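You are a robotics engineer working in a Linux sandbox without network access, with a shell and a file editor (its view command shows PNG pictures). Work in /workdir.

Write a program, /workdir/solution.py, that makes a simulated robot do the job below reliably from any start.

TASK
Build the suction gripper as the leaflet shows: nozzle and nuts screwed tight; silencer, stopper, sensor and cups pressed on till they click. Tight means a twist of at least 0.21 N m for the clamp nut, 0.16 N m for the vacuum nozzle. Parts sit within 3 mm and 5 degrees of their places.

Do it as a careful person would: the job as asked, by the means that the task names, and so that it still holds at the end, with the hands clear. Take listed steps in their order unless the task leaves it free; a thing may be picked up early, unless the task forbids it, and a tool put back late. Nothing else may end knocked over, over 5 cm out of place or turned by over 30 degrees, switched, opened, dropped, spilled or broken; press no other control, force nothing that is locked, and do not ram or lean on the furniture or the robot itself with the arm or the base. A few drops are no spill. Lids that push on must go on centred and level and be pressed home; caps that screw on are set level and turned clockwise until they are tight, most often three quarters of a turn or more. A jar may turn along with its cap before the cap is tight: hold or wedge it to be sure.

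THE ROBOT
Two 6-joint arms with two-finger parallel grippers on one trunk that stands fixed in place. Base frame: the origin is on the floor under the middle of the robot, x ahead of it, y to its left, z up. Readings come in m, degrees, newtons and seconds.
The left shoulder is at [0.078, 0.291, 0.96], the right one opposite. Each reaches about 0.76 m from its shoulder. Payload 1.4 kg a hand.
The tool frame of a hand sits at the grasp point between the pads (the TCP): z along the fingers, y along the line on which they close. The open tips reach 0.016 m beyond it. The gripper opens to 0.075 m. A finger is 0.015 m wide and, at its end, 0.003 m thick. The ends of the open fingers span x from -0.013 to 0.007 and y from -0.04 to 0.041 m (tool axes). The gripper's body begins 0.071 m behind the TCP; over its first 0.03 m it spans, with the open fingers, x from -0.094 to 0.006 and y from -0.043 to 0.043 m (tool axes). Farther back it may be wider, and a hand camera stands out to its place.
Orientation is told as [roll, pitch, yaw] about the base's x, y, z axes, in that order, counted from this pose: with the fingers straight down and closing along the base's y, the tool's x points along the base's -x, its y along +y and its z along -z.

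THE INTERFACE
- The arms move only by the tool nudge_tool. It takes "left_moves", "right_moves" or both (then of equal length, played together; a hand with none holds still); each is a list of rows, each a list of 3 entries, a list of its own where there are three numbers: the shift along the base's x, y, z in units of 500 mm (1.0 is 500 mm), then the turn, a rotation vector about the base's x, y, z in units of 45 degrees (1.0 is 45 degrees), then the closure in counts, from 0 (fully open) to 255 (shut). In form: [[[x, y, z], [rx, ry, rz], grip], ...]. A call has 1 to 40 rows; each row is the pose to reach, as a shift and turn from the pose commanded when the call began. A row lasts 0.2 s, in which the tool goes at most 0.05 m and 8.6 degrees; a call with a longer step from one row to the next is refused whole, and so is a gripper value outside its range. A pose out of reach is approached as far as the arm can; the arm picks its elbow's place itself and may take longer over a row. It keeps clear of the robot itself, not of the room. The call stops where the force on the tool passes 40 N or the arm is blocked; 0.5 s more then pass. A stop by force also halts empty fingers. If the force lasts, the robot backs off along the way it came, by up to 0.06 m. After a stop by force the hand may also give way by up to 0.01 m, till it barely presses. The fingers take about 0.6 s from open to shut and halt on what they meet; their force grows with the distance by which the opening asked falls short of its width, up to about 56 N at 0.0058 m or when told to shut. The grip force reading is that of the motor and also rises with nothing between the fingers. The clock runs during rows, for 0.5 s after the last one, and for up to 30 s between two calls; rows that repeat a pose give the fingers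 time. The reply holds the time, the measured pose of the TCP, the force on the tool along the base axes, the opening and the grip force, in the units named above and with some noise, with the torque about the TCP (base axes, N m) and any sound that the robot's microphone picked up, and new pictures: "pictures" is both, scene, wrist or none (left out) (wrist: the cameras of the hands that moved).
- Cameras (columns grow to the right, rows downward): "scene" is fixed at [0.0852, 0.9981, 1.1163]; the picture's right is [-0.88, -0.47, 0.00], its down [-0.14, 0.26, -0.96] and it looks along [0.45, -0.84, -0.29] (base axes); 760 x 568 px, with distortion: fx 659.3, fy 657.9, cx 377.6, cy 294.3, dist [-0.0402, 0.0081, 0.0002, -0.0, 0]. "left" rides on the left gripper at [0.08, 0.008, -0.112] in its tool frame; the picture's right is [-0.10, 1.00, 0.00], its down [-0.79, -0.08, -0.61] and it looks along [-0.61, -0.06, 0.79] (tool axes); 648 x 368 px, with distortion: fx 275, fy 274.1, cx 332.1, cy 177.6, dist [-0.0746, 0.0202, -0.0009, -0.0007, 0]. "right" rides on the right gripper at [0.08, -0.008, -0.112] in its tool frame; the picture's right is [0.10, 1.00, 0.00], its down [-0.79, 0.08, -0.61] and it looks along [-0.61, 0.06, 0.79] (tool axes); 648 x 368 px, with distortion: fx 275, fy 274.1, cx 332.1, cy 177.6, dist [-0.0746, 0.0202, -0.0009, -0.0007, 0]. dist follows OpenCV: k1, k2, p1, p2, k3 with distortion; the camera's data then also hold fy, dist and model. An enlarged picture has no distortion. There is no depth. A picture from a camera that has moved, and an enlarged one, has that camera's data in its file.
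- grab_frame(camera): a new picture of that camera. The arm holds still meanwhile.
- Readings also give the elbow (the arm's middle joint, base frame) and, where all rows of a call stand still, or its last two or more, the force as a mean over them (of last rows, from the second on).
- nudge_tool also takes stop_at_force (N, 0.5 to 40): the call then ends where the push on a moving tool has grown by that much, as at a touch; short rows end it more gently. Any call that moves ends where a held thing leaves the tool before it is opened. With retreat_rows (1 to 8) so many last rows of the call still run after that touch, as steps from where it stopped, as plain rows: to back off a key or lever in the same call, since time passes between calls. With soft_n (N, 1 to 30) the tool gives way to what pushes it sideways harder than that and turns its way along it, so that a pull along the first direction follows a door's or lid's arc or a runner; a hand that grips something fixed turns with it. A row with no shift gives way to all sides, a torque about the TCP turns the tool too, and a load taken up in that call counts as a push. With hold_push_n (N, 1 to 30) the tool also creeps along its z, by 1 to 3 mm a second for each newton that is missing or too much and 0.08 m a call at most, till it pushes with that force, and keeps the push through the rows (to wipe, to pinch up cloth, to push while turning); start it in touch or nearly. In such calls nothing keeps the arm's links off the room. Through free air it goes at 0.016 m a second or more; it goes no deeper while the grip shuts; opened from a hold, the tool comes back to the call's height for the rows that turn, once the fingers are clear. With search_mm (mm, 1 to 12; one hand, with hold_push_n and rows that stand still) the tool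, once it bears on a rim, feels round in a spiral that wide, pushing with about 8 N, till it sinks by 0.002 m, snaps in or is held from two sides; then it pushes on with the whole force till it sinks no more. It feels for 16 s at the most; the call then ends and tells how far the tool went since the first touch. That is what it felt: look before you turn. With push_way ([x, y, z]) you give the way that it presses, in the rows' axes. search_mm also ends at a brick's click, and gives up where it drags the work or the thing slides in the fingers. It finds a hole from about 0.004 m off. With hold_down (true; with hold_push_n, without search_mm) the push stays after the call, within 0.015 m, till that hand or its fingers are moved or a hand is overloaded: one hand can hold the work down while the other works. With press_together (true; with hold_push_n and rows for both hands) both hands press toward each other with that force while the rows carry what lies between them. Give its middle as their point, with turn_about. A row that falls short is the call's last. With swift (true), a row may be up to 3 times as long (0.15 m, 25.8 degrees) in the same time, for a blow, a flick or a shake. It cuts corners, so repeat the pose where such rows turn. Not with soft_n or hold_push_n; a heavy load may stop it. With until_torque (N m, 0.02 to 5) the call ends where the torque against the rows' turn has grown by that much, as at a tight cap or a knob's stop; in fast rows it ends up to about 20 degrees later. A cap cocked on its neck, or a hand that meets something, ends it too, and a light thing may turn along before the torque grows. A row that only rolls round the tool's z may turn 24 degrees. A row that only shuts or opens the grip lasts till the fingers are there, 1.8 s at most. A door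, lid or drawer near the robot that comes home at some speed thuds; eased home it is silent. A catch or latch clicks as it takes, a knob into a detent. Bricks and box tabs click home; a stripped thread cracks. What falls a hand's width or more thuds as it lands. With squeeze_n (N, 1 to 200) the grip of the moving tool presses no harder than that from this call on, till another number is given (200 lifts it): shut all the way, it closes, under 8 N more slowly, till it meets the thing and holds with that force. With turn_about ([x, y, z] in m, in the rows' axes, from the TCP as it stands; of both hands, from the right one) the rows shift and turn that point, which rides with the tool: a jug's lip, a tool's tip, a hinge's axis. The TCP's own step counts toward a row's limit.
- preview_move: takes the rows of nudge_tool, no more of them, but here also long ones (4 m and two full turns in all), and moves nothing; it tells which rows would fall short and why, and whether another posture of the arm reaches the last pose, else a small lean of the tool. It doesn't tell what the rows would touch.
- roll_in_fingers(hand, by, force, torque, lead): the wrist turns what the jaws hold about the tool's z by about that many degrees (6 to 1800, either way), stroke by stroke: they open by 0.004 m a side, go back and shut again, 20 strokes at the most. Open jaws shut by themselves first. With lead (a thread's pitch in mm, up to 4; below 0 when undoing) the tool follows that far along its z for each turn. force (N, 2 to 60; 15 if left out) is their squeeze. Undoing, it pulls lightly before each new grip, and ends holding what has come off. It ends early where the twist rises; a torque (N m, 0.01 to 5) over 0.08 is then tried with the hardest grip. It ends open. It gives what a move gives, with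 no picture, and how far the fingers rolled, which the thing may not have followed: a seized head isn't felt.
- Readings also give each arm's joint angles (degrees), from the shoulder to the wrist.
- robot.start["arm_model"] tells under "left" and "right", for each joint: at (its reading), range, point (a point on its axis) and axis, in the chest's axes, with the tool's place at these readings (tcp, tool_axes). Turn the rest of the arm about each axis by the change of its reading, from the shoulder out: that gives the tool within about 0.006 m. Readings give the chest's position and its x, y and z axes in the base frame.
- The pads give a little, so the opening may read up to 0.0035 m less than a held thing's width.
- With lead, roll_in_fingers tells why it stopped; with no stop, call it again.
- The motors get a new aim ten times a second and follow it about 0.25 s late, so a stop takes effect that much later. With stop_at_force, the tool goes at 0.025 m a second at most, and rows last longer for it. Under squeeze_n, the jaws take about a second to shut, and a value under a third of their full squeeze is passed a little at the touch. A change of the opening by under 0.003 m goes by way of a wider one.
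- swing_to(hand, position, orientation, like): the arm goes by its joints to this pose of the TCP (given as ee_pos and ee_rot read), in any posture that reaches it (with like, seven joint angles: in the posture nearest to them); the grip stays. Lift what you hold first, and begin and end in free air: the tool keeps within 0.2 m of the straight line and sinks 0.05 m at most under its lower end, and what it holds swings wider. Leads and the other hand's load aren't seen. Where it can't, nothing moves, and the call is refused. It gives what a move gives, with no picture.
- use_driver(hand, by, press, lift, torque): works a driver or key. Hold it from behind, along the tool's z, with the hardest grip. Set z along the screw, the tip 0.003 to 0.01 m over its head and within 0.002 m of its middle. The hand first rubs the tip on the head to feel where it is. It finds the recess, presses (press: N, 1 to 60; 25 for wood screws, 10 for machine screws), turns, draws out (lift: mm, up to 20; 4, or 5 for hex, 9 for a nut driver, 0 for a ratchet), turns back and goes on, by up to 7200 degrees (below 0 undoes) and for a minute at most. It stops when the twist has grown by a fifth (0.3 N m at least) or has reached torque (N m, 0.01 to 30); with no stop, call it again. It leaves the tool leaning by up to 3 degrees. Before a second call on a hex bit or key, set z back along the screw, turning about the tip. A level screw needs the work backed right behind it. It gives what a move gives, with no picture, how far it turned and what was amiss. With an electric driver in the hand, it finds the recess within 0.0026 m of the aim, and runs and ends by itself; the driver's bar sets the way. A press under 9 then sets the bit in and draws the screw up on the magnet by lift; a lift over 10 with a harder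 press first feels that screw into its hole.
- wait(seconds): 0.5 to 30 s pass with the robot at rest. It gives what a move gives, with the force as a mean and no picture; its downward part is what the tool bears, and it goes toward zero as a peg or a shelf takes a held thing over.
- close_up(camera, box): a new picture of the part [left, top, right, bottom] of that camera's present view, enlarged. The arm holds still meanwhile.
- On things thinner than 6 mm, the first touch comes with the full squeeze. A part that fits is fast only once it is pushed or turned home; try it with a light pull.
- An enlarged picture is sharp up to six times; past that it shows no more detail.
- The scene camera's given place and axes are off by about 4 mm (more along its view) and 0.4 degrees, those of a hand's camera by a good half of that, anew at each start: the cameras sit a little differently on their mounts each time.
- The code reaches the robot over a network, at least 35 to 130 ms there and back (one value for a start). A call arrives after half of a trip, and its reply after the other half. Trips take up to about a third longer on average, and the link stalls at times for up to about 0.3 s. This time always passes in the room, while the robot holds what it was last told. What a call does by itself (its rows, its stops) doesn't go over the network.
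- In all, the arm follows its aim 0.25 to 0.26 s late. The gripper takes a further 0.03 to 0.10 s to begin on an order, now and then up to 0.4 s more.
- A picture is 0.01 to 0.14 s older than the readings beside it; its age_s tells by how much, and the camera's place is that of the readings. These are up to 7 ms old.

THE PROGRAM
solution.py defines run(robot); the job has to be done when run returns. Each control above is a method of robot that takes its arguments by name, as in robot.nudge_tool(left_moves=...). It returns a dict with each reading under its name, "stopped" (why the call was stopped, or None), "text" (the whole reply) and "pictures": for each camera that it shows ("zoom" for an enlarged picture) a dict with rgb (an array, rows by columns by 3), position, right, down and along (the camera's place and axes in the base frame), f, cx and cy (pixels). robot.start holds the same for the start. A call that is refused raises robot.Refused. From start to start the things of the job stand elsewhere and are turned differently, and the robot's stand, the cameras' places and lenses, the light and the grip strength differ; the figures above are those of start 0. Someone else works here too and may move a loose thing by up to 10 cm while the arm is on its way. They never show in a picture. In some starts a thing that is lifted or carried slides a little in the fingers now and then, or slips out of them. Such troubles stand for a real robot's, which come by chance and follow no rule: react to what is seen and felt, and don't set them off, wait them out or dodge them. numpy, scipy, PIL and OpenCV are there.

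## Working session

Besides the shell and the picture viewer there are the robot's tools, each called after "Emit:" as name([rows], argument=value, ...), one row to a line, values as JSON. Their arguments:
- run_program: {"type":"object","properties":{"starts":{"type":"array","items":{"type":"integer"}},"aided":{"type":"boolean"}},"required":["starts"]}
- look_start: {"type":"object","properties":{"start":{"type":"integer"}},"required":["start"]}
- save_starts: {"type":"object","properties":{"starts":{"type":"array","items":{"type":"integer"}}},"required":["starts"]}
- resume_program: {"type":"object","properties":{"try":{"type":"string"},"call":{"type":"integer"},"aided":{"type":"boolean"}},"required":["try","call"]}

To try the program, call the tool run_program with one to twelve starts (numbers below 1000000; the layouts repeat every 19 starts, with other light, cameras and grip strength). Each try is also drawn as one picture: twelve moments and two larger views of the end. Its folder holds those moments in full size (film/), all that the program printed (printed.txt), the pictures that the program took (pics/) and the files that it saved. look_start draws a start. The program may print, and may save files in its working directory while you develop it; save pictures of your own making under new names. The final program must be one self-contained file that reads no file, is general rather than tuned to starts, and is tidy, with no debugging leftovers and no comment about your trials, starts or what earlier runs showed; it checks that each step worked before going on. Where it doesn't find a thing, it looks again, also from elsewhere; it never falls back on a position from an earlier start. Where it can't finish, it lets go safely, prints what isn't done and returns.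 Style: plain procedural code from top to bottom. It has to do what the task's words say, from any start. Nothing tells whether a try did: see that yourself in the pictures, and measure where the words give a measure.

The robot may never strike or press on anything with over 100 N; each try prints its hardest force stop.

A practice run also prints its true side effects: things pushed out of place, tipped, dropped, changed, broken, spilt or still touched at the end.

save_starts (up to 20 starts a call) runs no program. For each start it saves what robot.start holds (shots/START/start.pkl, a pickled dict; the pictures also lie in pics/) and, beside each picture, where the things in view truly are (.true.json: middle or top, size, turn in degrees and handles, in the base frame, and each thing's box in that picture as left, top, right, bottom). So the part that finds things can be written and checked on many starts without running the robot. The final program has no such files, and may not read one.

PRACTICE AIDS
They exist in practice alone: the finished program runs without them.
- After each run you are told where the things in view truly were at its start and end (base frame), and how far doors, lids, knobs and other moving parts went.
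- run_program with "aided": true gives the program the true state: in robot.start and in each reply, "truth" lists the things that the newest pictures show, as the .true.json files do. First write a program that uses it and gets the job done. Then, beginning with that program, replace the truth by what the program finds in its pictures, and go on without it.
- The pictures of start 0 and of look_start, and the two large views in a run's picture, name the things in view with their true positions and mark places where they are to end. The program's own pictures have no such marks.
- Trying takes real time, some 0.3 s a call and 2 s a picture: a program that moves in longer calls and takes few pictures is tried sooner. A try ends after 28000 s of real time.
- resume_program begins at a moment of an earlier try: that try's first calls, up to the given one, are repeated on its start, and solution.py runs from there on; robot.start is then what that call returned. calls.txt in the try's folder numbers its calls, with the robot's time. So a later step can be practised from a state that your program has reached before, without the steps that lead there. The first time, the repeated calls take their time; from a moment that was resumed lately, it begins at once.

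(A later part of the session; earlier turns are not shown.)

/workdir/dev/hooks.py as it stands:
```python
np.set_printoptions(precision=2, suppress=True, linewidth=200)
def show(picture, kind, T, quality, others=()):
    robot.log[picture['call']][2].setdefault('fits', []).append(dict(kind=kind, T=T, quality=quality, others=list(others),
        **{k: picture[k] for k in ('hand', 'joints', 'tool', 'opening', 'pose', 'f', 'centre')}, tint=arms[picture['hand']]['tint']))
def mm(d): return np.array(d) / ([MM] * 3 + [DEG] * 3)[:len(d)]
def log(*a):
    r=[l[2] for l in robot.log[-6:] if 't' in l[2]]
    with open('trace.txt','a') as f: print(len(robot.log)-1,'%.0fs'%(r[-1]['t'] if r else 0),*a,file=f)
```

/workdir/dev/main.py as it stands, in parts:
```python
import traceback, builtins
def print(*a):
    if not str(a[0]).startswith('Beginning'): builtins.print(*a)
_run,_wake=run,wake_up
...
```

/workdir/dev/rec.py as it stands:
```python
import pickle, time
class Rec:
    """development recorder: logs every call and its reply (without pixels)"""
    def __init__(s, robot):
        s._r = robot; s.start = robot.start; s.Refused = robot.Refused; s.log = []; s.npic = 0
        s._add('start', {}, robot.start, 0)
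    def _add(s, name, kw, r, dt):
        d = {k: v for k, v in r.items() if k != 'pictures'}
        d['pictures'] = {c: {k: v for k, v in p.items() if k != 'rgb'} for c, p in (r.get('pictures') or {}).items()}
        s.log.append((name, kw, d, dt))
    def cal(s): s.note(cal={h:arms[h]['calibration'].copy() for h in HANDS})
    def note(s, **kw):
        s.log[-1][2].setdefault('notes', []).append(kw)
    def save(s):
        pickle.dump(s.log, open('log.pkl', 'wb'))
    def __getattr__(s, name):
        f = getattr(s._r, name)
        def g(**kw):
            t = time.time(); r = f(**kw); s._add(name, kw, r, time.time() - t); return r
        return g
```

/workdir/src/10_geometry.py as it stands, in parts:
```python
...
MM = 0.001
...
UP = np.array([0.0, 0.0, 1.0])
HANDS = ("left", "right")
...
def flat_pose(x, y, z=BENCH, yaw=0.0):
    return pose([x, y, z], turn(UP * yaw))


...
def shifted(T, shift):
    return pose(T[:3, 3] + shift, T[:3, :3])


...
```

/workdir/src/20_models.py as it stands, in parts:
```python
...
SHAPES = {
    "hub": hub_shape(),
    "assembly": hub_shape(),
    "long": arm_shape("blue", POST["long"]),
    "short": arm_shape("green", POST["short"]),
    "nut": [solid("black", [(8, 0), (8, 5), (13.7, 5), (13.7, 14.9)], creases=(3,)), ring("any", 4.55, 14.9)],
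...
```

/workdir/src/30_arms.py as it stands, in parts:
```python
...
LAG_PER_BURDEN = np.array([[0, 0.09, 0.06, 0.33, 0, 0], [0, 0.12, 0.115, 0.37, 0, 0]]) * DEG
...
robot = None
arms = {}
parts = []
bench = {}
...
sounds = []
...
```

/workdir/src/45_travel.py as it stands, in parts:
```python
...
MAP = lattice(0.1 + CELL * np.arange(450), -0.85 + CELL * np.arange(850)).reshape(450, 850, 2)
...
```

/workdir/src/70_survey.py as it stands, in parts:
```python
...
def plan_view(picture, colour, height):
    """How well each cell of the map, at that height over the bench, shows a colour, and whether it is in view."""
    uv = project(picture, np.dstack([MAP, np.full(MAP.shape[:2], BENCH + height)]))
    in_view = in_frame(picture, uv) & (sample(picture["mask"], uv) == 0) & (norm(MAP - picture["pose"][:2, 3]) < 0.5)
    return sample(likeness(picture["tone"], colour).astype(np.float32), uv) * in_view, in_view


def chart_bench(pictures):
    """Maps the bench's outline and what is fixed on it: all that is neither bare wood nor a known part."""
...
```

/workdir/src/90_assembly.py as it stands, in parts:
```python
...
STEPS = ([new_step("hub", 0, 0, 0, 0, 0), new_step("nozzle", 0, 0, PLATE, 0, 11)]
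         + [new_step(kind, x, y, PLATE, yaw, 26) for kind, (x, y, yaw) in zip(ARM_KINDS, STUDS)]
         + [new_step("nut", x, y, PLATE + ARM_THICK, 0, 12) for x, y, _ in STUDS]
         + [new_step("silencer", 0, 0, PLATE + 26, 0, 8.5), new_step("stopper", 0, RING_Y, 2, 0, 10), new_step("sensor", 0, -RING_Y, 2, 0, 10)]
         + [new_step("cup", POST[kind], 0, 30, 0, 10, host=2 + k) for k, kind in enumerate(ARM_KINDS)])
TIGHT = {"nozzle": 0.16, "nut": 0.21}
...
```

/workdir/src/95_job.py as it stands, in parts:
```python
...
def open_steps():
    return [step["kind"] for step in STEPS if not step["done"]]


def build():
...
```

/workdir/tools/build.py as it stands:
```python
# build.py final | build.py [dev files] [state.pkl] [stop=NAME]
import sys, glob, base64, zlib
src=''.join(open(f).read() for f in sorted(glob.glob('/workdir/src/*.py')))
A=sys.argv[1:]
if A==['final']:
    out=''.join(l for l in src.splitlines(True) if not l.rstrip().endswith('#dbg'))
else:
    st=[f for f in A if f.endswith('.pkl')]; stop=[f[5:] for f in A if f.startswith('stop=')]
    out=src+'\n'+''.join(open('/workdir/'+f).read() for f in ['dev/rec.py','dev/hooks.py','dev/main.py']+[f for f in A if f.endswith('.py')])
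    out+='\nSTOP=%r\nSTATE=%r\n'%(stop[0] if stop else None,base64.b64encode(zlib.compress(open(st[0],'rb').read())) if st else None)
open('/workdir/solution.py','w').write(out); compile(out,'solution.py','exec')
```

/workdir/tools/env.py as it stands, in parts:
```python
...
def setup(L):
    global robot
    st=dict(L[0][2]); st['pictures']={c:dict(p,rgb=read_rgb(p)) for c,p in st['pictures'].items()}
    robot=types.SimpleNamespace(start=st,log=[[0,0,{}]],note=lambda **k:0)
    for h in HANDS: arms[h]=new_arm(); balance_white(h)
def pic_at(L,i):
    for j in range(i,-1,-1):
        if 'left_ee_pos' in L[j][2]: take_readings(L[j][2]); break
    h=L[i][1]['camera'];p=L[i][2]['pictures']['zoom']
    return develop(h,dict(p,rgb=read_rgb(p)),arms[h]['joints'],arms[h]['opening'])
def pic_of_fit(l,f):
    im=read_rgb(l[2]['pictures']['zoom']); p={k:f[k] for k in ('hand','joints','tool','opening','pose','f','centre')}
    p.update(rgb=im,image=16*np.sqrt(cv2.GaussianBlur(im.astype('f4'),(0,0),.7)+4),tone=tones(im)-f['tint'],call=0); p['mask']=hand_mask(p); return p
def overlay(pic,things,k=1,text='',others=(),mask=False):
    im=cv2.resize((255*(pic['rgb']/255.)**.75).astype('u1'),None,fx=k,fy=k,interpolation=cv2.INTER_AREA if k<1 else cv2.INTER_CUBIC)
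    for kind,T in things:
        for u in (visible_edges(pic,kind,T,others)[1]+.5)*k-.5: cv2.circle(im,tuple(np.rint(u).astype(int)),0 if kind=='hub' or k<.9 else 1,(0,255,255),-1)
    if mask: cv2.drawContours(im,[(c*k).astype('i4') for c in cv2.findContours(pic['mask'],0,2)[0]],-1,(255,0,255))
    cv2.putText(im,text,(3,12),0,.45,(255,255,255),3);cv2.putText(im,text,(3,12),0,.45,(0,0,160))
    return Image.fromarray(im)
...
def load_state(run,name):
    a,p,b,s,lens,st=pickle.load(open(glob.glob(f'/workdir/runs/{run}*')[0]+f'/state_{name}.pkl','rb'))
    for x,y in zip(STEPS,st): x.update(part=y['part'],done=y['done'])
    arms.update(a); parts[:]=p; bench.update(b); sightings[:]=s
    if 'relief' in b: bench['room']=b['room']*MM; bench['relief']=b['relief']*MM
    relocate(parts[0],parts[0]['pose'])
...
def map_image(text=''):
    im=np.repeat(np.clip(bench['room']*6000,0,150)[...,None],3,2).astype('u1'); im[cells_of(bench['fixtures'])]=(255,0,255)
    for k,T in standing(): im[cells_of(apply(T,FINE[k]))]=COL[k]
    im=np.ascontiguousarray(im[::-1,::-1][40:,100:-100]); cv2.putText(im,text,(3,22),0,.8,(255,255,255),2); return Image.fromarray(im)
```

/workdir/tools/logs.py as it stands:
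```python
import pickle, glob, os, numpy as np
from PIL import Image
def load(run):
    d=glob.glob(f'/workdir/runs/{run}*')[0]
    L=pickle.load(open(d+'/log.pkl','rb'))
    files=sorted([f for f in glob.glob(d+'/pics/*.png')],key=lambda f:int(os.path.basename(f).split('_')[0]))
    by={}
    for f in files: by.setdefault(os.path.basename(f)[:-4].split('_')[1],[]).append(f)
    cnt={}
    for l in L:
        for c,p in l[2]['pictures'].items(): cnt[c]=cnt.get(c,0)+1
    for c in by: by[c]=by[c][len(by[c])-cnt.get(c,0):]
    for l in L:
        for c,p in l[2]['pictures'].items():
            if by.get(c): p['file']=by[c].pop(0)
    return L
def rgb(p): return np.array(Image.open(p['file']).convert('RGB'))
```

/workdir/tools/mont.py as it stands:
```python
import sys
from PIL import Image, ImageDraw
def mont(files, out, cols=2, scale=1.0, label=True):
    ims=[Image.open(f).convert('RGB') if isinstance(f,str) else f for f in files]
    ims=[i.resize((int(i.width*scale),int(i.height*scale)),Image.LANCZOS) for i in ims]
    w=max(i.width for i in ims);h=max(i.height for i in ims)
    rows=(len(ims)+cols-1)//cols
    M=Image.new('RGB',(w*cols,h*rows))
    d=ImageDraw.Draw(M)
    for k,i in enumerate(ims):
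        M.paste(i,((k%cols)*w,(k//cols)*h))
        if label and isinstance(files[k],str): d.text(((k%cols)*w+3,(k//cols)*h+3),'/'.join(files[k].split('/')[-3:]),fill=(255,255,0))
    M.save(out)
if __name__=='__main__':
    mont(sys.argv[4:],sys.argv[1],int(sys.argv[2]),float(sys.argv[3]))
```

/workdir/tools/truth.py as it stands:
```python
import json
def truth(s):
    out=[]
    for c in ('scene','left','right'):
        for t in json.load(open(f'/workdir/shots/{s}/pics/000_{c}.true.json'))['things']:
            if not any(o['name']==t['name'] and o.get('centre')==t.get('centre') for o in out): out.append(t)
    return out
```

```bash
cd /workdir && sed -i 's/^def print(\*a):/def print(*a,**k):/; s/builtins.print(\*a)/builtins.print(*a,**k)/' dev/main.py && cat > tools/mock.py <<'E'
# mock.py run state : runs the planner offline with perfect motion and vision
exec(open('/workdir/tools/env.py').read())
run_,name=sys.argv[1:3]
L=load_log(run_); setup(L); load_state(run_,name)
if run_=='017':
    parts[:]=[p for p in parts if p.get('quality',1)>.62]; blank=np.zeros(MAP.shape[:2],np.uint8); bench.update(bare=blank.copy(),seen=blank.copy(),relief=blank)
    J={h:arms[h]['joints'] for h in HANDS}; pics=[pic_at(L,i) for i,l in enumerate(L) if l[2].get('overview')]
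    for p in pics: bench['bare']|=(plan_view(p,'wood',0)[0]>.5).astype('u1')
    chart_bench(pics); STEPS[0].update(part=parts[0],done=True)
    for s in sightings: s['miss']=1
    for p in parts:
        if p['kind']=='nozzle': p['pose']=flat_pose(.73,-.34)
LAG=LAG*0; LAG_PER_BURDEN=LAG_PER_BURDEN*0; TIGHT={k:-1 for k in TIGHT}
for h in HANDS: arms[h]['command']=arms[h]['joints']
robot.Refused=type('R',(Exception,),{}); worst=[1,'']
def play(hand,commands,**o):
    a=arms[hand]; a['parked']=False
    a['command']=a['joints']=np.array(commands[-1]); a['opening']=.02 if a['grip']==255 else .075*(1-a['grip']/255)
def anchor(h,q): arms[h].update(command=q,joints=q,adrift=False)
def snap(*a): return dict(call=0)
def show(*a): pass
def refine(p,k,T,*a,**kw):
    return (shifted(T,-UP*5*MM) if k in TIGHT and sys._getframe(1).f_code.co_name=='inspect' else T),.9
def locate(p,k,G,*a,**kw): return G[0],.9
def press(*a): sounds.append('snap')
t0=time.time()
def log(*a):
    if not str(a[0]).startswith(' '): print('%3.0f'%(time.time()-t0),*a)
exec(os.environ.get('PRE',''))
build(); print(open_steps()); map_image().save('/tmp/m.png')
E
python3 tools/mock.py 017 survey 2>&1 | cut -c1-130 | head -70
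```

```text
  1 stand [0.44 0.24] -99 cost 6.9 ['long', 'nut', 'nut', 'nut']
  5 bring long to [0.46 0.42] 20 cost 2.5
  5 pick long [0.38 0.21 0.74] {'hand': 'left', 'lean': 0, 'rank': 0} 0.6
  7 bring nut to [0.4  0.58] 40 cost 2.7
  7 pick nut [0.41 0.31 0.74] {'hand': 'left', 'lean': 0, 'rank': 0} 0.6
 12 bring nut to [ 0.38 -0.06] 20 cost 3.7
 12 pick nut [0.46 0.13 0.74] {'hand': 'left', 'lean': 0, 'rank': 0} 0.6
 17 bring nut to [0.44 0.52] 60 cost 4.0
 17 pick nut [0.48 0.07 0.74] {'hand': 'left', 'lean': 0, 'rank': 0} 0.6
 18 pick hub [0.62 0.08 0.74] {'hand': 'left', 'lean': 28, 'rank': 0} -18.0
 19 stand [0.44 0.24] -99 cost 1.0 ['short']
 24 bring short to [0.44 0.1 ] -40 cost 10.7
 24 pick short [0.59 0.36 0.74] {'hand': 'left', 'lean': 21, 'rank': 0} 3.3
 26 bring nozzle to [0.36 0.3 ] 80 cost 16.6
 26 pick nozzle [ 0.73 -0.34  0.74] {'hand': 'right', 'lean': 48, 'rank': 0} 5.5
 27 pick nozzle [0.36 0.3  0.74] {'hand': 'left', 'lean': 0, 'rank': 0} 0.7
 29 pick long [0.46 0.42 0.74] {'hand': 'left', 'lean': 0, 'rank': 0} 0.6
 31 bring long to [0.46 0.46] -100 cost 18.4
 31 pick long [0.77 0.41 0.74] {'hand': 'left', 'lean': 40, 'rank': 2} 6.7
 33 pick long [0.46 0.46 0.74] {'hand': 'left', 'lean': 0, 'rank': 0} 1.1
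 35 pick short [0.44 0.1  0.74] {'hand': 'left', 'lean': 0, 'rank': 0} 0.6
 37 pick short [0.37 0.01 0.74] {'hand': 'left', 'lean': 0, 'rank': 0} 1.2
 44 pick nut [0.44 0.52 0.74] {'hand': 'left', 'lean': 0, 'rank': 0} 0.6
 49 pick nut [0.4  0.58 0.74] {'hand': 'left', 'lean': 0, 'rank': 0} 0.6
 51 pick nut [ 0.38 -0.06  0.74] {'hand': 'left', 'lean': 0, 'rank': 0} 0.6
 53 pick nut [ 0.55 -0.23  0.74] {'hand': 'right', 'lean': 28, 'rank': 0} 3.4
 56 bring silencer to [0.4  0.04] 20 cost 4.9
 56 pick silencer [ 0.57 -0.37  0.74] {'hand': 'right', 'lean': 7, 'rank': 0} 1.5
 57 pick silencer [0.4  0.04 0.74] {'hand': 'left', 'lean': 0, 'rank': 0} 0.6
 64 bring stopper to [0.4  0.02] -40 cost 4.2
 64 pick stopper [ 0.53 -0.14  0.74] {'hand': 'right', 'lean': 0, 'rank': 0} 1.4
 66 pick stopper [0.4  0.02 0.74] {'hand': 'left', 'lean': 0, 'rank': 0} 0.6
 75 bring sensor to [0.4  0.04] 20 cost 5.4
 75 pick sensor [ 0.58 -0.17  0.74] {'hand': 'right', 'lean': 14, 'rank': 0} 2.0
 77 pick sensor [0.4  0.04 0.74] {'hand': 'left', 'lean': 0, 'rank': 0} 0.6
 80 pick cup [ 0.43 -0.43  0.74] {'hand': 'right', 'lean': 14, 'rank': 0} 2.0
 81 pick cup [ 0.42 -0.13  0.74] {'hand': 'left', 'lean': 21, 'rank': 0} 2.7
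 86 bring cup to [0.4  0.02] 40 cost 3.0
 86 pick cup [ 0.38 -0.26  0.74] {'hand': 'right', 'lean': 0, 'rank': 0} 0.6
 87 pick cup [0.4  0.02 0.74] {'hand': 'left', 'lean': 0, 'rank': 0} 0.6
 91 bring cup to [0.42 0.06] 60 cost 7.6
 91 pick cup [ 0.49 -0.33  0.75] {'hand': 'right', 'lean': -10, 'rank': 0} 2.9
 92 pick cup [0.42 0.06 0.74] {'hand': 'left', 'lean': 0, 'rank': 0} 0.6
[]
```

```bash
cd /workdir && python3 tools/build.py
```

```text
(no output)
```

Emit:
run_program(starts=[0])

```text
start 0: the program ran to its end; ended at 3348 s after 2030 calls; force stops 0; side effects: none; picture: runs/019_start0/film.png
truly, at the start (base frame, m): hub plate middle [0.505, 0.158, 0.759], turned -90.0 degrees; long arm middle [0.502, 0.387, 0.76], turned -55.0 degrees; long arm middle [0.622, 0.521, 0.76], turned 39.0 degrees; short arm middle [0.658, 0.353, 0.76], turned 107.0 degrees; short arm middle [0.393, 0.513, 0.76], turned -112.0 degrees; clamp nut middle [0.615, 0.265, 0.747], turned -91.0 degrees; suction cup middle [0.467, -0.007, 0.753], turned 65.0 degrees; clamp nut middle [0.415, 0.421, 0.747], turned 28.0 degrees; suction cup middle [0.507, -0.095, 0.753], turned 131.0 degrees; clamp nut middle [0.386, 0.199, 0.747], turned -148.0 degrees; suction cup middle [0.6, -0.375, 0.753], turned 167.0 degrees; clamp nut middle [0.493, -0.211, 0.747], turned -66.0 degrees; suction cup middle [0.562, 0.006, 0.753], turned 153.0 degrees; vacuum nozzle middle [0.661, 0.103, 0.757], turned -27.0 degrees; silencer middle [0.326, -0.089, 0.752], turned -123.0 degrees; sheet sensor middle [0.436, -0.26, 0.769], turned -118.0 degrees
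truly, at the end (base frame, m): hub plate middle [0.456, 0.178, 0.759], turned -104.0 degrees; long arm middle [0.538, 0.251, 0.772], turned 41.0 degrees; long arm middle [0.419, 0.28, 0.772], turned 111.0 degrees; short arm middle [0.485, 0.077, 0.772], turned -69.0 degrees; short arm middle [0.383, 0.102, 0.772], turned -139.0 degrees; clamp nut middle [0.436, 0.236, 0.773], turned -120.0 degrees; suction cup middle [0.359, 0.081, 0.795], turned 129.0 degrees; clamp nut middle [0.474, 0.107, 0.773], turned -84.0 degrees; suction cup middle [0.497, 0.046, 0.795], turned 145.0 degrees; clamp nut middle [0.502, 0.22, 0.773], turned 172.0 degrees; suction cup middle [0.401, 0.325, 0.795], turned -81.0 degrees; clamp nut middle [0.408, 0.123, 0.773], turned -54.0 degrees; suction cup middle [0.574, 0.282, 0.795], turned 166.0 degrees; vacuum nozzle middle [0.455, 0.172, 0.769], turned -4.0 degrees; silencer middle [0.455, 0.172, 0.791], turned -94.0 degrees; sheet sensor middle [0.419, 0.18, 0.771], turned -36.0 degrees
The suction gripper is built.
troubles 2
```

```bash
cd /workdir; grep -E "TROUBLE|checkpoint|twists|bring|stand|missing" runs/019_start0/trace.txt | cut -c1-200
```

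```text
129 274s missing {}
130 277s == checkpoint survey
130 277s stand [0.45 0.2 ] -102 cost 3.0 ['nut']
130 277s bring nut to [0.38 0.02] -40 cost 2.4
161 335s stand [0.45 0.19] -101 cost 0.0 []
162 337s == checkpoint 1
162 337s bring nozzle to [0.34 0.24] 20 cost 10.1
304 600s   twists [0.11 0.09 0.14 0.07 0.12 0.17 0.28 0.23 0.27 0.31 0.33 0.41]
309 607s == checkpoint 2
339 657s == checkpoint 3
339 657s bring long to [0.48 0.42] 40 cost 6.6
351 682s TROUBLE the long is no longer where it was
394 766s missing {}
395 768s == checkpoint survey
395 768s stand [0.45 0.19] -102 cost 0.0 []
396 770s == checkpoint 3
396 770s bring long to [0.48 0.42] 40 cost 5.1
446 854s == checkpoint 4
477 906s == checkpoint 5
477 906s bring short to [0.48 0.36] 80 cost 10.2
556 1043s == checkpoint 6
692 1299s   twists [0.12 0.05 0.04 0.09 0.07 0.04 0.03 0.06 0.1  0.05 0.15 0.09 0.05 0.05 0.06 0.1  0.08 0.06 0.08 0.1  0.04 0.09 0.07 0.04 0.06 0.05 0.02 0.03 0.1  0.01]
732 1346s   twists [ 0.09  0.06  0.06  0.08  0.06  0.09  0.07  0.13  0.05  0.1   0.08  0.08  0.1   0.11  0.06  0.09  0.11  0.09  0.14  0.12  0.13  0.14  0.03  0.12  0.06  0.13  0.05  0.04 -0.    0.05]
773 1394s   twists [ 0.12  0.14  0.04  0.03  0.01  0.06  0.11  0.04  0.05  0.11  0.06  0.07  0.06  0.09  0.07  0.05  0.07  0.06  0.06  0.07  0.04  0.07  0.03  0.07  0.1   0.02 -0.01 -0.08  0.1  -0.05]
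815 1442s   twists [-0.03  0.1   0.11  0.07  0.13  0.03  0.07  0.02 -0.    0.05  0.11  0.12  0.11  0.11  0.09  0.08  0.06  0.07  0.09  0.07  0.    0.04  0.02  0.15  0.08  0.22  0.11  0.14  0.27  0.41 
827 1460s   twists [0.28 0.48 0.46]
832 1467s == checkpoint 7
967 1718s   twists [-0.03  0.04  0.02  0.06  0.03  0.05  0.06  0.05  0.08  0.06  0.12  0.11  0.11  0.11  0.09  0.07  0.12  0.1   0.1   0.1   0.08  0.08  0.08  0.07  0.1   0.02  0.09  0.03  0.03  0.08]
1009 1766s   twists [ 0.12  0.04  0.08  0.11  0.1  -0.02  0.09  0.16  0.03  0.09  0.16  0.09  0.13  0.11  0.14  0.08  0.11  0.11  0.07  0.08  0.12  0.09  0.09  0.04  0.09  0.04  0.11  0.12  0.14  0.12
1048 1810s   twists [0.14 0.05 0.03 0.05 0.1  0.03 0.09 0.07 0.06 0.12 0.13 0.1  0.08 0.1  0.09 0.07 0.11 0.1  0.08 0.09 0.09 0.07 0.15 0.06 0.13 0.09 0.09 0.06 0.05 0.03]
1091 1859s   twists [0.07 0.12 0.15 0.08 0.08 0.03 0.11 0.03 0.13 0.13 0.13 0.11 0.07 0.08 0.1  0.06 0.08 0.1  0.06 0.11 0.13 0.07 0.07 0.07 0.09 0.14 0.19 0.16 0.24 0.22 0.33 0.41 0.36]
1104 1879s   twists [0.36 0.47 0.51]
1109 1887s == checkpoint 8
1262 2177s   twists [ 0.1   0.08  0.1   0.08  0.03  0.07  0.09 -0.    0.08  0.05  0.07  0.04  0.1   0.07  0.06  0.06  0.06  0.09  0.05  0.12  0.1   0.09  0.11  0.06  0.03  0.1   0.04  0.01  0.02  0.  
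1304 2226s   twists [0.1  0.03 0.12 0.04 0.15 0.12 0.12 0.07 0.1  0.07 0.07 0.1  0.1  0.07 0.08 0.08 0.06 0.13 0.12 0.06 0.08 0.05 0.11 0.09 0.08 0.09 0.13 0.06 0.1  0.11]
1345 2272s   twists [0.15 0.17 0.02 0.02 0.04 0.04 0.03 0.12 0.07 0.04 0.06 0.04 0.05 0.07 0.07 0.1  0.08 0.06 0.1  0.12 0.08 0.12 0.11 0.1  0.12 0.12 0.08 0.03 0.02 0.07 0.09]
1389 2323s   twists [0.11 0.08 0.09 0.04 0.09 0.09 0.05 0.04 0.12 0.09 0.13 0.09 0.07 0.1  0.1  0.09 0.1  0.11 0.08 0.1  0.07 0.09 0.14 0.07 0.13 0.16 0.22 0.33 0.31 0.33 0.37 0.5 ]
1394 2331s == checkpoint 9
1552 2611s   twists [0.18 0.07 0.09 0.12 0.16 0.1  0.09 0.14 0.15 0.13 0.09 0.12 0.14 0.09 0.1  0.16 0.1  0.1  0.14 0.11 0.12 0.13 0.14 0.09 0.09 0.09 0.08 0.11 0.11 0.08 0.13 0.11]
1593 2657s   twists [0.1  0.21 0.16 0.11 0.15 0.08 0.12 0.19 0.07 0.09 0.09 0.16 0.08 0.1  0.08 0.08 0.12 0.1  0.09 0.12 0.13 0.11 0.07 0.06 0.12 0.07 0.1  0.05 0.05 0.06 0.04 0.1 ]
1634 2705s   twists [ 0.08  0.22  0.11  0.03  0.04  0.06  0.15  0.11  0.16  0.13  0.14  0.16  0.09  0.09  0.11  0.1   0.11  0.11  0.12  0.09  0.02  0.07  0.1   0.11  0.06  0.06  0.06 -0.02  0.01  0.06
1682 2758s   twists [0.11 0.19 0.13 0.2  0.16 0.12 0.12 0.15 0.09 0.11 0.11 0.1  0.14 0.1  0.08 0.12 0.1  0.12 0.11 0.13 0.08 0.05 0.08 0.07 0.14 0.05 0.17 0.08 0.17 0.14 0.16 0.19 0.31 0.25 0.33 0.36
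1695 2779s   twists [0.46 0.67]
1700 2786s == checkpoint 10
1704 2794s TROUBLE the silencer lies differently than planned
1704 2794s stand [0.45 0.19] -101 cost 0.0 []
1705 2796s == checkpoint 10
1750 2875s == checkpoint 11
1750 2875s bring stopper to [0.36 0.  ] 0 cost 11.2
1807 2969s == checkpoint 12
1807 2969s bring sensor to [ 0.34 -0.02] 40 cost 2.5
1856 3057s == checkpoint 13
1891 3119s == checkpoint 14
1925 3174s == checkpoint 15
1959 3225s == checkpoint 16
1959 3225s bring cup to [0.36 0.  ] 60 cost 7.7
```

View /workdir/runs/019_start0/film.png

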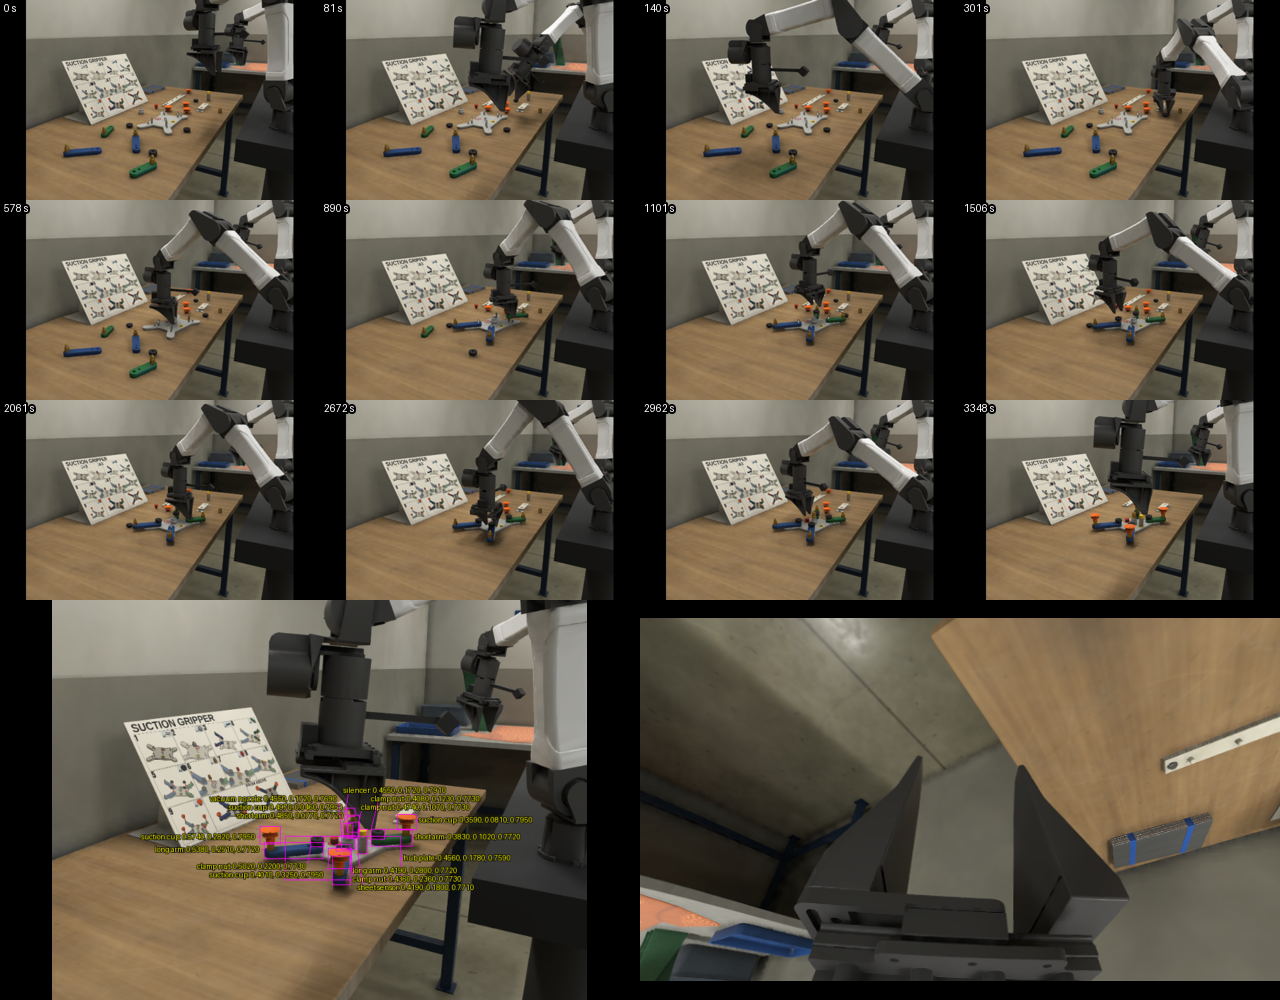

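```bash
cd /workdir && cp -r src src_019 && f=runs/019_start0/trace.txt; awk '/inspect (nut|nozzle)/{gsub(/[][]/," "); printf "%s/%s ",$8,$5} /checkpoint/{printf "\n"}' $f | grep .; awk '$1>=339 && $1<=398' $f | cut -c1-150; awk '$1>=556 && $1<=612' $f | cut -c1-150; sed -n '612,630p' runs/019_start0/calls.txt | cut -c1-100
```

```text
6.49/0.73 6.42/0.86 6.45/0.69 5.95/0.73 5.2/0.72 4.37/0.69 3.48/0.75 2.73/0.69 1.93/0.65 1.02/0.67 
7.26/0.94 7.78/0.87 7.81/0.88 7.14/0.89 6.4/0.88 5.52/0.87 4.86/0.88 4.2/0.87 3.76/0.87 2.94/0.86 2.13/0.85 1.54/0.86 1.14/0.86 0.4/0.86 
7.57/0.94 7.65/0.93 7.66/0.93 7.04/0.94 6.54/0.94 5.75/0.93 5.12/0.93 4.4/0.94 3.61/0.95 3.03/0.94 2.38/0.93 1.91/0.94 0.88/0.93 0.27/0.93 
7.02/0.94 7.85/0.87 7.79/0.87 7.2/0.85 6.51/0.85 5.68/0.85 5.01/0.87 4.39/0.85 3.66/0.84 2.93/0.87 2.31/0.85 1.64/0.85 0.98/0.85 
7.82/0.94 7.9/0.95 7.83/0.94 7.26/0.94 6.56/0.94 5.84/0.95 5.15/0.94 4.5/0.95 3.77/0.94 3.04/0.93 2.37/0.94 1.72/0.93 0.99/0.93 0.46/0.94 
339 657s == checkpoint 3
339 657s bring long to [0.48 0.42] 40 cost 6.6
339 657s pick long [0.57 0.52 0.74] {'hand': 'left', 'lean': 21, 'rank': 0} 2.8
342 666s   seen long 0.78 [ 1.9  -0.25  1.69  0.09 -0.03 -0.12]
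344 669s   seen long 0.01 [15.97 14.51 -0.03 -0.    0.    8.1 ]
346 672s   seen long 0.05 [-40.16  12.99   0.03   0.    -0.     9.6 ]
348 676s   seen long 0.00 [ 28.1  -17.06  -0.01   0.    -0.   -11.87]
351 682s   seen long 0.13 [-34.42  42.29   0.02   0.    -0.    -7.93]
351 682s TROUBLE the long is no longer where it was
358 694s patches long [0.57 0.52 0.43 0.42]
360 698s   try long [0.48 0.56 0.75] 0.41 
362 701s   try long [0.55 0.6  0.75] 0.41 
388 754s patches long [0.53 0.5  0.46 0.43 0.39 0.36 0.35]
390 760s   try long [0.48 0.56 0.75] 0.48 
392 763s   try long [0.55 0.61 0.75] 0.46 
394 766s   try long [0.52 0.58 0.75] 0.78 
394 766s missing {}
395 768s == checkpoint survey
395 768s stand [0.45 0.19] -102 cost 0.0 []
396 770s == checkpoint 3
396 770s bring long to [0.48 0.42] 40 cost 5.1
396 770s pick long [0.48 0.56 0.74] {'hand': 'left', 'lean': 14, 'rank': 0} 2.0
556 1043s == checkpoint 6
556 1043s pick nut [0.4  0.44 0.74] {'hand': 'left', 'lean': 0, 'rank': 0} 0.6
559 1054s   seen nut 0.89 [-0.16  0.18 -0.31 -0.03  0.02 -1.63]
561 1057s   seen nut 0.87 [ 0.06  0.05 -0.69 -0.01  0.04 -1.9 ]
565 1064s   width 26.4 [ 0.01 -0.32  0.49  0.1  -0.03 -0.07]
567 1068s   seen assembly 0.80 [-0.79  0.24  0.03  0.05  0.04 -0.19]
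568 1068s   in hand 0.89 [-0.52 -0.13  0.19  0.04  0.39 -0.  ]
571 1074s   in hand 0.94 [ 0.22 -0.04 -0.09 -0.03  0.46  0.  ]
572 1074s   aim 0.80 [ 2.78 -1.9   2.2  -0.04 -0.   -0.01]
577 1082s   at [-0.95  0.69  3.98  0.3   0.16 -0.01]
577 1082s   at [-0.95  0.69  3.98  0.3   0.16 -0.01]
577 1082s   at [-0.95  0.69  3.98  0.3   0.16 -0.01]
578 1084s   at [-0.8   0.47  3.75  0.33  0.11 -0.08]
578 1084s   at [-0.8   0.47  3.75  0.33  0.11 -0.08]
578 1084s   at [-0.8   0.47  3.75  0.33  0.11 -0.08]
578 1084s   at [-0.8   0.47  3.75  0.33  0.11 -0.08]
584 1094s   seen assembly 0.82 [-1.98  2.59  0.46  0.02  0.05  0.34]
585 1094s   inspect nut 0.94 [0.13 0.06 7.26 0.   0.01 0.  ]
588 1101s   seen assembly 0.84 [ 0.6  -2.97  0.14 -0.03 -0.02 -0.36]
589 1101s   inspect nut 0.87 [-0.22  0.17  7.78 -0.01 -0.    0.  ]
591 1105s   seen assembly 0.82 [-0.38  0.11 -0.26  0.06 -0.03  0.11]
592 1105s   inspect nut 0.88 [-0.18  0.13  7.81 -0.02 -0.   -0.  ]
601 1128s   seen assembly 0.80 [ 0.77  1.36  0.24  0.13 -0.06  0.2 ]
602 1128s   inspect nut 0.89 [-0.21  0.15  7.14 -0.01 -0.   -0.  ]
610 1150s   seen assembly 0.79 [-0.43 -0.55  0.21  0.15 -0.07 -0.13]
611 1150s   inspect nut 0.88 [-0.14  0.1   6.4  -0.01 -0.   -0.  ]
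612 1152.5 s nudge_tool
613 1154.4 s nudge_tool
614 1159.2 s nudge_tool
615 1162.5 s nudge_tool
616 1163.7 s nudge_tool
617 1168.3 s nudge_tool
618 1171.6 s nudge_tool
619 1171.7 s close_up
620 1172.9 s close_up
621 1174.4 s nudge_tool
622 1175.8 s nudge_tool
623 1177.1 s nudge_tool
624 1178.9 s nudge_tool
625 1183.5 s nudge_tool
626 1186.8 s nudge_tool
627 1188.6 s nudge_tool
628 1193.2 s nudge_tool
629 1196.6 s nudge_tool
630 1196.6 s close_up
```

```bash
cd /workdir && f=runs/019_start0/trace.txt; grep -E "aim| at |press|heard|studied|in hand|width" $f | uniq | awk '{$2="";print}' | tr -s ' ' | cut -c1-75 | awk '/width/{printf "\n"} {printf "%s | ",$0}' | grep -E "aim|studied" | sed -E 's/(-?[0-9]+\.[0-9])[0-9]/\1/g' | cut -c1-560
```

```text
25 studied left 8 [0.2 0.6 1.8 1.2 1.5 1.2 0.9 1.8 0.9] | 43 studied right 8 [0.7 1.2 2.3 3.3 2.6 2.6 2.1 3.7 2.0] | 
194 width 26.6 [ 0.4 0.3 1.0 0.0 -0.0 -0.0] | 197 in hand 0.6 [ 0.4 -0.1 0.1 -0.0 0.2 0. ] | 200 in hand 0.5 [ 0.0 0.0 -0.1 0.0 0.0 -0. ] | 201 aim 0.8 [0.5 0.7 0.0 0.0 0.0 0.2] | 206 at [ 0.8 -0.1 6.1 -0. 0.1 -0.0] | 207 at [ 0.8 -0.3 6.0 -0.0 0.0 -0.0] | 
320 width 25.2 [ 0.5 -0.6 0.6 0.3 0.0 -0.2] | 323 in hand 0.6 [-0.5 0.0 -0.5 -0.0 0.3 0.4] | 326 in hand 0.7 [ 0.3 0.1 -0.3 -0.1 0.1 0. ] | 327 aim 0.8 [ 0.6 -0.3 0.1 0.0 0. 0.0] | 330 at [-1.2 -0.0 18.7 0.0 0.3 0.0] | 331 at [-0.7 -0.2 0.6 0.0 0.3 0.0] | 
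423 width 25.2 [ 0.4 -0.0 0.0 0.2 -0. -0.3] | 426 in hand 0.7 [-0.3 -0.1 -0.3 -0.0 -0.0 0.0] | 430 in hand 0.7 [ 0.3 0.1 -0.3 -0.1 0.0 0.1] | 431 aim 0.8 [ 0.3 -0.0 -0.4 0.0 -0.0 0.0] | 436 at [-0. -0.5 18.6 -0.0 0.1 0.0] | 437 at [ 0.3 -0.3 0.8 -0.0 0.1 0.1] | 
455 width 25.0 [ 0.1 0.3 0.8 -0.1 -0.4 0.0] | 458 in hand 0.7 [ 1.4 -0.2 -0.5 0.3 -0.3 0.4] | 461 in hand 0.7 [-1.1 -0. 0.8 0.2 -0.6 -0.2] | 462 aim 0.5 [-0.3 -0.6 -0.1 0.0 0.0 0.0] | 468 at [ 0.1 0.4 19.4 0.0 0.0 -0.0] | 469 at [ 0.4 -0.0 -0.3 0.0 -0.0 -0.1 ] | 
506 width 25.0 [ 0.1 0.6 0.0 -0.4 0.1 0.0] | 510 in hand 0.6 [-0.1 -0.0 -0.4 -0.2 0.0 -0.2 ] | 513 in hand 0.6 [ 0.2 0.0 -0.1 -0.1 -0.2 -0.1] | 514 aim 0.8 [ 0.5 -0.3 0.0 -0.0 0.0 0.1] | 519 at [ 3.9 -1.1 26.6 -0.4 -0.8 0.0] | 520 at [ 1.8 -1.8 26.3 -0.4 -0.6 0.6] | 521 at [ 2.0 -4.5 26.4 -0.9 -0.7 1.1] | 524 in hand 0.6 [ 0.0 0.0 -0.0 -0.0 0.0 0.0] | 525 aim 0.8 [-0.4 0.9 -0.1 -0.0 0.0 0.1] | 528 at [ 1.9 -0.7 26.9 0.0 -0.3 0.0] | 529 at [ 0.8 -1.8 26.4 -0.2 -0.6 0.5] | 530 at [ 2.2 -4.0 26.5 -0.9 -0.7 1.1] | 533 in hand 0.6 [-0.1 0. 0.1 -0.0 -0.1 -0.0]
565 width 26.4 [ 0.0 -0.3 0.4 0.1 -0.0 -0.0] | 568 in hand 0.8 [-0.5 -0.1 0.1 0.0 0.3 -0. ] | 571 in hand 0.9 [ 0.2 -0.0 -0.0 -0.0 0.4 0. ] | 572 aim 0.8 [ 2.7 -1.9 2.2 -0.0 -0. -0.0] | 577 at [-0.9 0.6 3.9 0.3 0.1 -0.0] | 578 at [-0.8 0.4 3.7 0.3 0.1 -0.0] | 
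842 width 26.6 [-0.1 -0.1 0.3 0.1 0.1 0.0] | 845 in hand 0.8 [-0.0 -0.1 0.2 -0. -0.1 -0. ] | 848 in hand 0.8 [ 0.1 -0.0 0.0 0. 0.2 -0. ] | 849 aim 0.8 [-1.2 -0.2 -0.6 0.0 0.0 -0.1] | 851 at [ 1.0 -0.1 7.0 -0.1 -0.1 0.2 ] | 852 at [ 1.9 0.1 6.0 0.1 -0.3 0.1 ] | 
1118 width 26.2 [ 0.4 0.3 -0.7 0.1 -0.0 -0.0] | 1121 in hand 0.9 [ 0.1 0.0 1.1 -0.0 2.0 0.0] | 1124 in hand 0.9 [-0.6 0.1 0.9 -0.0 -0.1 0.0] | 1125 aim 0.5 [-1.3 1.3 -0.3 0.0 0.0 0.1] | 1131 at [-0.3 -1.2 7.9 0.0 0.3 -0.1] | 1132 at [-0.6 -0.9 7.9 0.0 0.2 -0.0] | 1133 at [-0.8 -1.3 7.7 -0.0 0.3 -0.1] | 1134 at [-1.3 -1.4 7.7 -0.1 0.2 0.6] | 1135 at [-1.4 -1.8 7.3 -0.3 0.2 0.8] | 
1405 width 26.4 [-0.2 0.3 -0.3 0.3 0.2 0.1] | 1408 in hand 0.9 [-1.3 -0.1 -0.0 -0.0 1.0 0.0] | 1411 in hand 0.9 [-0.1 0. 0.0 -0.0 -0.2 0.0] | 1412 aim 0.7 [ 0.3 1.2 -0.5 -0.0 -0.0 0.1] | 1424 at [-0.1 -1.2 7.0 0.2 0.0 -0.1 ] | 1425 at [-0.1 -1.1 6.8 0.2 -0.0 -0.0] | 
1712 width 17.5 [ 0.5 -0.7 0.1 0.1 -0.0 -0.0] | 1717 in hand 0.7 [ 0.2 -0.0 -0.1 0.3 -0.2 0.0] | 1720 in hand 0.7 [ 0.0 -0.0 -0.1 0.1 -0.0 0. ] | 1721 aim 0.7 [-0.0 -1.2 -0.3 0.0 0.0 -0.2] | 1726 at [-2.2 0.6 6.5 -0.0 0.0 0.0] | 1727 at [-1.7 1.5 6.4 0.2 -0.0 0.7] | 1728 at [ 0.7 -0.6 6.3 -0.0 -0.5 1.0] | 1731 in hand 0.7 [ 0.0 -0.0 -0.0 0.0 -0.0 0. ] | 1732 aim 0.8 [ 0.2 0.9 0.4 -0.0 0.0 0.1] | 1736 at [ 2.9 -0.6 6.2 -0.2 -0.9 0.0] | 1737 at [ 2.8 0.1 6.1 0.0 -0.9 0.7] | 1738 at [ 1.9 -0.1 5.6 -0.1 -0.7 0.9] | 1739 at [ 1.4 -0.7 4.3 -0.5 -0.5 0.0] | 174
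1783 width 16.3 [ 0.2 -0.7 0.1 -0.2 -0.5 -0.1] | 1786 in hand 0.7 [ 0.1 -0.1 -0.1 0.1 -0.3 -0. ] | 1789 in hand 0.7 [ 0.1 0.0 -0.1 -0.0 0.0 0. ] | 1790 aim 0.6 [ 0.2 0.7 -0.3 -0.0 0.0 -0. ] | 1795 at [-0.9 -0.7 8.9 -0.0 0.1 -0.0] | 1796 at [-0.6 0.4 8.8 0.0 0.1 0.7] | 1797 at [ 0.3 -0.6 7.2 -0.2 -0.3 1.1] | 1798 at [ 0.8 -0.3 0.0 -0.4 -0.2 0.3] | 1799 heard snap | 1799 press 4 [ 0.2 -0.7 -1.3 -0.4 -0.2 0.2] | 
1835 width 17.5 [ 0.2 -0.1 -0.3 0.1 -0.4 -0.0] | 1838 in hand 0.8 [ 1.0 -0.2 -0.4 -0.1 0.2 0. ] | 1841 in hand 0.7 [ 0.2 -0.0 -0.3 -0.0 -0.0 0. ] | 1842 aim 0.7 [-0.5 0.2 -0.4 0.0 0.0 0.0] | 1845 at [ 0.1 0.0 3.4 -0.0 -0.0 -0.0] | 1846 at [ 0.4 -0.0 0.2 -0.0 -0.1 0. ] | 1847 press 4 [ 0.6 -0.0 -0.1 -0.0 -0.2 0.0] | 1848 heard snap | 1848 press 8 [ 0.6 0.1 -1.5 -0.1 -0.2 0.0] | 
1868 width 37.7 [ 1.1 0.7 0.4 -0.5 -0.2 0.1] | 1872 in hand 0.8 [ 2.5 0.1 0.1 -0.5 -0.1 0.0] | 1875 in hand 0.8 [ 0.1 0.0 -0.0 -0.2 0.1 0.0] | 1876 aim 0.7 [-0.4 -0.7 -0.3 -0.0 0.0 0.0] | 1878 at [-0.1 -0.2 8.2 -0.0 0.1 0.1] | 1879 at [-0.4 -0.5 7.8 -0.0 0.1 0.7] | 1880 at [-0.8 -0.8 7.2 -0.1 0.1 1.3] | 1881 at [-1.1 -0.7 1.2 -0.2 0.1 0.0] | 1882 press 4 [-0.8 -0.7 1.0 -0.2 0.1 0.1 ] | 1883 heard snap | 1883 press 8 [-1.0 -0.5 -0.6 -0.3 0.2 0.1] | 
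1900 width 38.4 [ 0.1 -0.2 1.2 -0.0 -0.1 -0. ] | 1904 in hand 0.9 [ 0.0 -0.2 -0.3 0.1 -0.2 -0.3] | 1907 in hand 0.9 [ 0.1 -0.0 -0.2 0.0 0.0 -0.1 ] | 1908 aim 0.6 [-0.0 -1.3 0.3 -0.0 0.0 0.0] | 1915 at [ 1.1 -1.3 7.4 -0.3 -0.0 -0.0] | 1916 at [ 0.4 -0.3 6.8 -0.5 0.2 0.8] | 1917 heard snap | 1917 at [ 1.1 -0.4 -0.6 -0.2 -0.0 0.1] | 
1935 width 37.7 [ 0.7 -0.0 0.6 -0.8 0.2 -0.2] | 1939 in hand 0.9 [-0.7 0.6 -0.1 -0.5 -0.8 1.0] | 1942 in hand 0.9 [-0.0 0.0 0.0 -0.0 -0. 0.1] | 1943 aim 0.6 [ 0.4 0.0 -0.1 0.0 0. -0.2] | 1948 at [ 1.1 0.2 5.6 -0.1 -0.1 -0.0] | 1949 at [ 1.2 0.6 0.1 -0.1 -0.3 0.0] | 1950 press 4 [ 0.2 0.5 -0.9 -0.1 -0.1 0.0] | 1951 heard snap | 1951 press 8 [-0.3 0.8 -2.6 -0.0 0.0 0.0] | 
1993 width 38.4 [ 1.2 0.2 0.5 -0.1 0.4 0.2] | 1997 in hand 0.8 [ 0.1 -0.0 -0.1 0.3 -0.2 0.0] | 2000 in hand 0.8 [ 0.1 -0.0 -0.1 0.2 0.1 0. ] | 2001 aim 0.7 [-0.0 1.5 -0.7 0.0 0.0 0.1] | 2004 at [-0.4 0.3 8.3 0.1 0.0 0.1] | 2005 at [ 0.0 0.2 8.1 0.1 -0.0 0.6] | 2006 at [-0.2 -0.1 7.7 -0.0 -0.0 1.1] | 2009 in hand 0.8 [ 0.0 -0.0 -0.0 0.0 0.0 0. ] | 2010 aim 0.6 [-0.7 -1.1 -0.0 0.0 0.0 -0.1] | 2016 at [ 0.3 0.6 5.1 0.0 -0.0 0.1] | 2017 at [0.6 1.0 1. 0.0 0.0 0.1] | 2018 press 4 [ 0.6 0.8 0.7 0.0 -0.0 0.1] | 2019 heard snap | 2019 press 8 [ 0.5 0.7 -0.4 0.1 
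```

```bash
cd /workdir && cat > tools/see.py <<'E'
# see.py run call,call,... [cols] [scale]
exec(open('/workdir/tools/env.py').read())
a=sys.argv[1:]; cols=int(a[2]) if len(a)>2 else 2; k=float(a[3]) if len(a)>3 else 1
L=load_log(a[0]); ims=[]
for i in map(int,a[1].split(',')):
    l=L[i]; F=l[2].get('fits')
    if F:
        for f in F:
            if f.get('shape'): SHAPES['assembly']=SHAPES['hub']+[dict(p,frame=T@p['frame']) for kk,T in f['shape'] for p in SHAPES[kk]]
        ims.append(overlay(pic_of_fit(l,F[0]),[(f['kind'],f['T']) for f in F[-2:]],k,'%d '%i+' '.join('%s %.2f'%(f['kind'],f['quality']) for f in F[-2:]),F[-1]['others']))
    else: ims.append(Image.fromarray(cv2.resize(read_rgb(l[2]['pictures']['zoom']),None,fx=k,fy=k)))
mont(ims,'/tmp/m.png',cols)
E
sed -i "s/others=list(others),/others=list(others), shape=[(p['kind'],inverse(parts[0]['pose'])@p['pose']) for p in mounted()],/" dev/hooks.py
python3 tools/see.py 019 514,572,1721,1790,2001,1908 2 1
```

```text
(no output)
```

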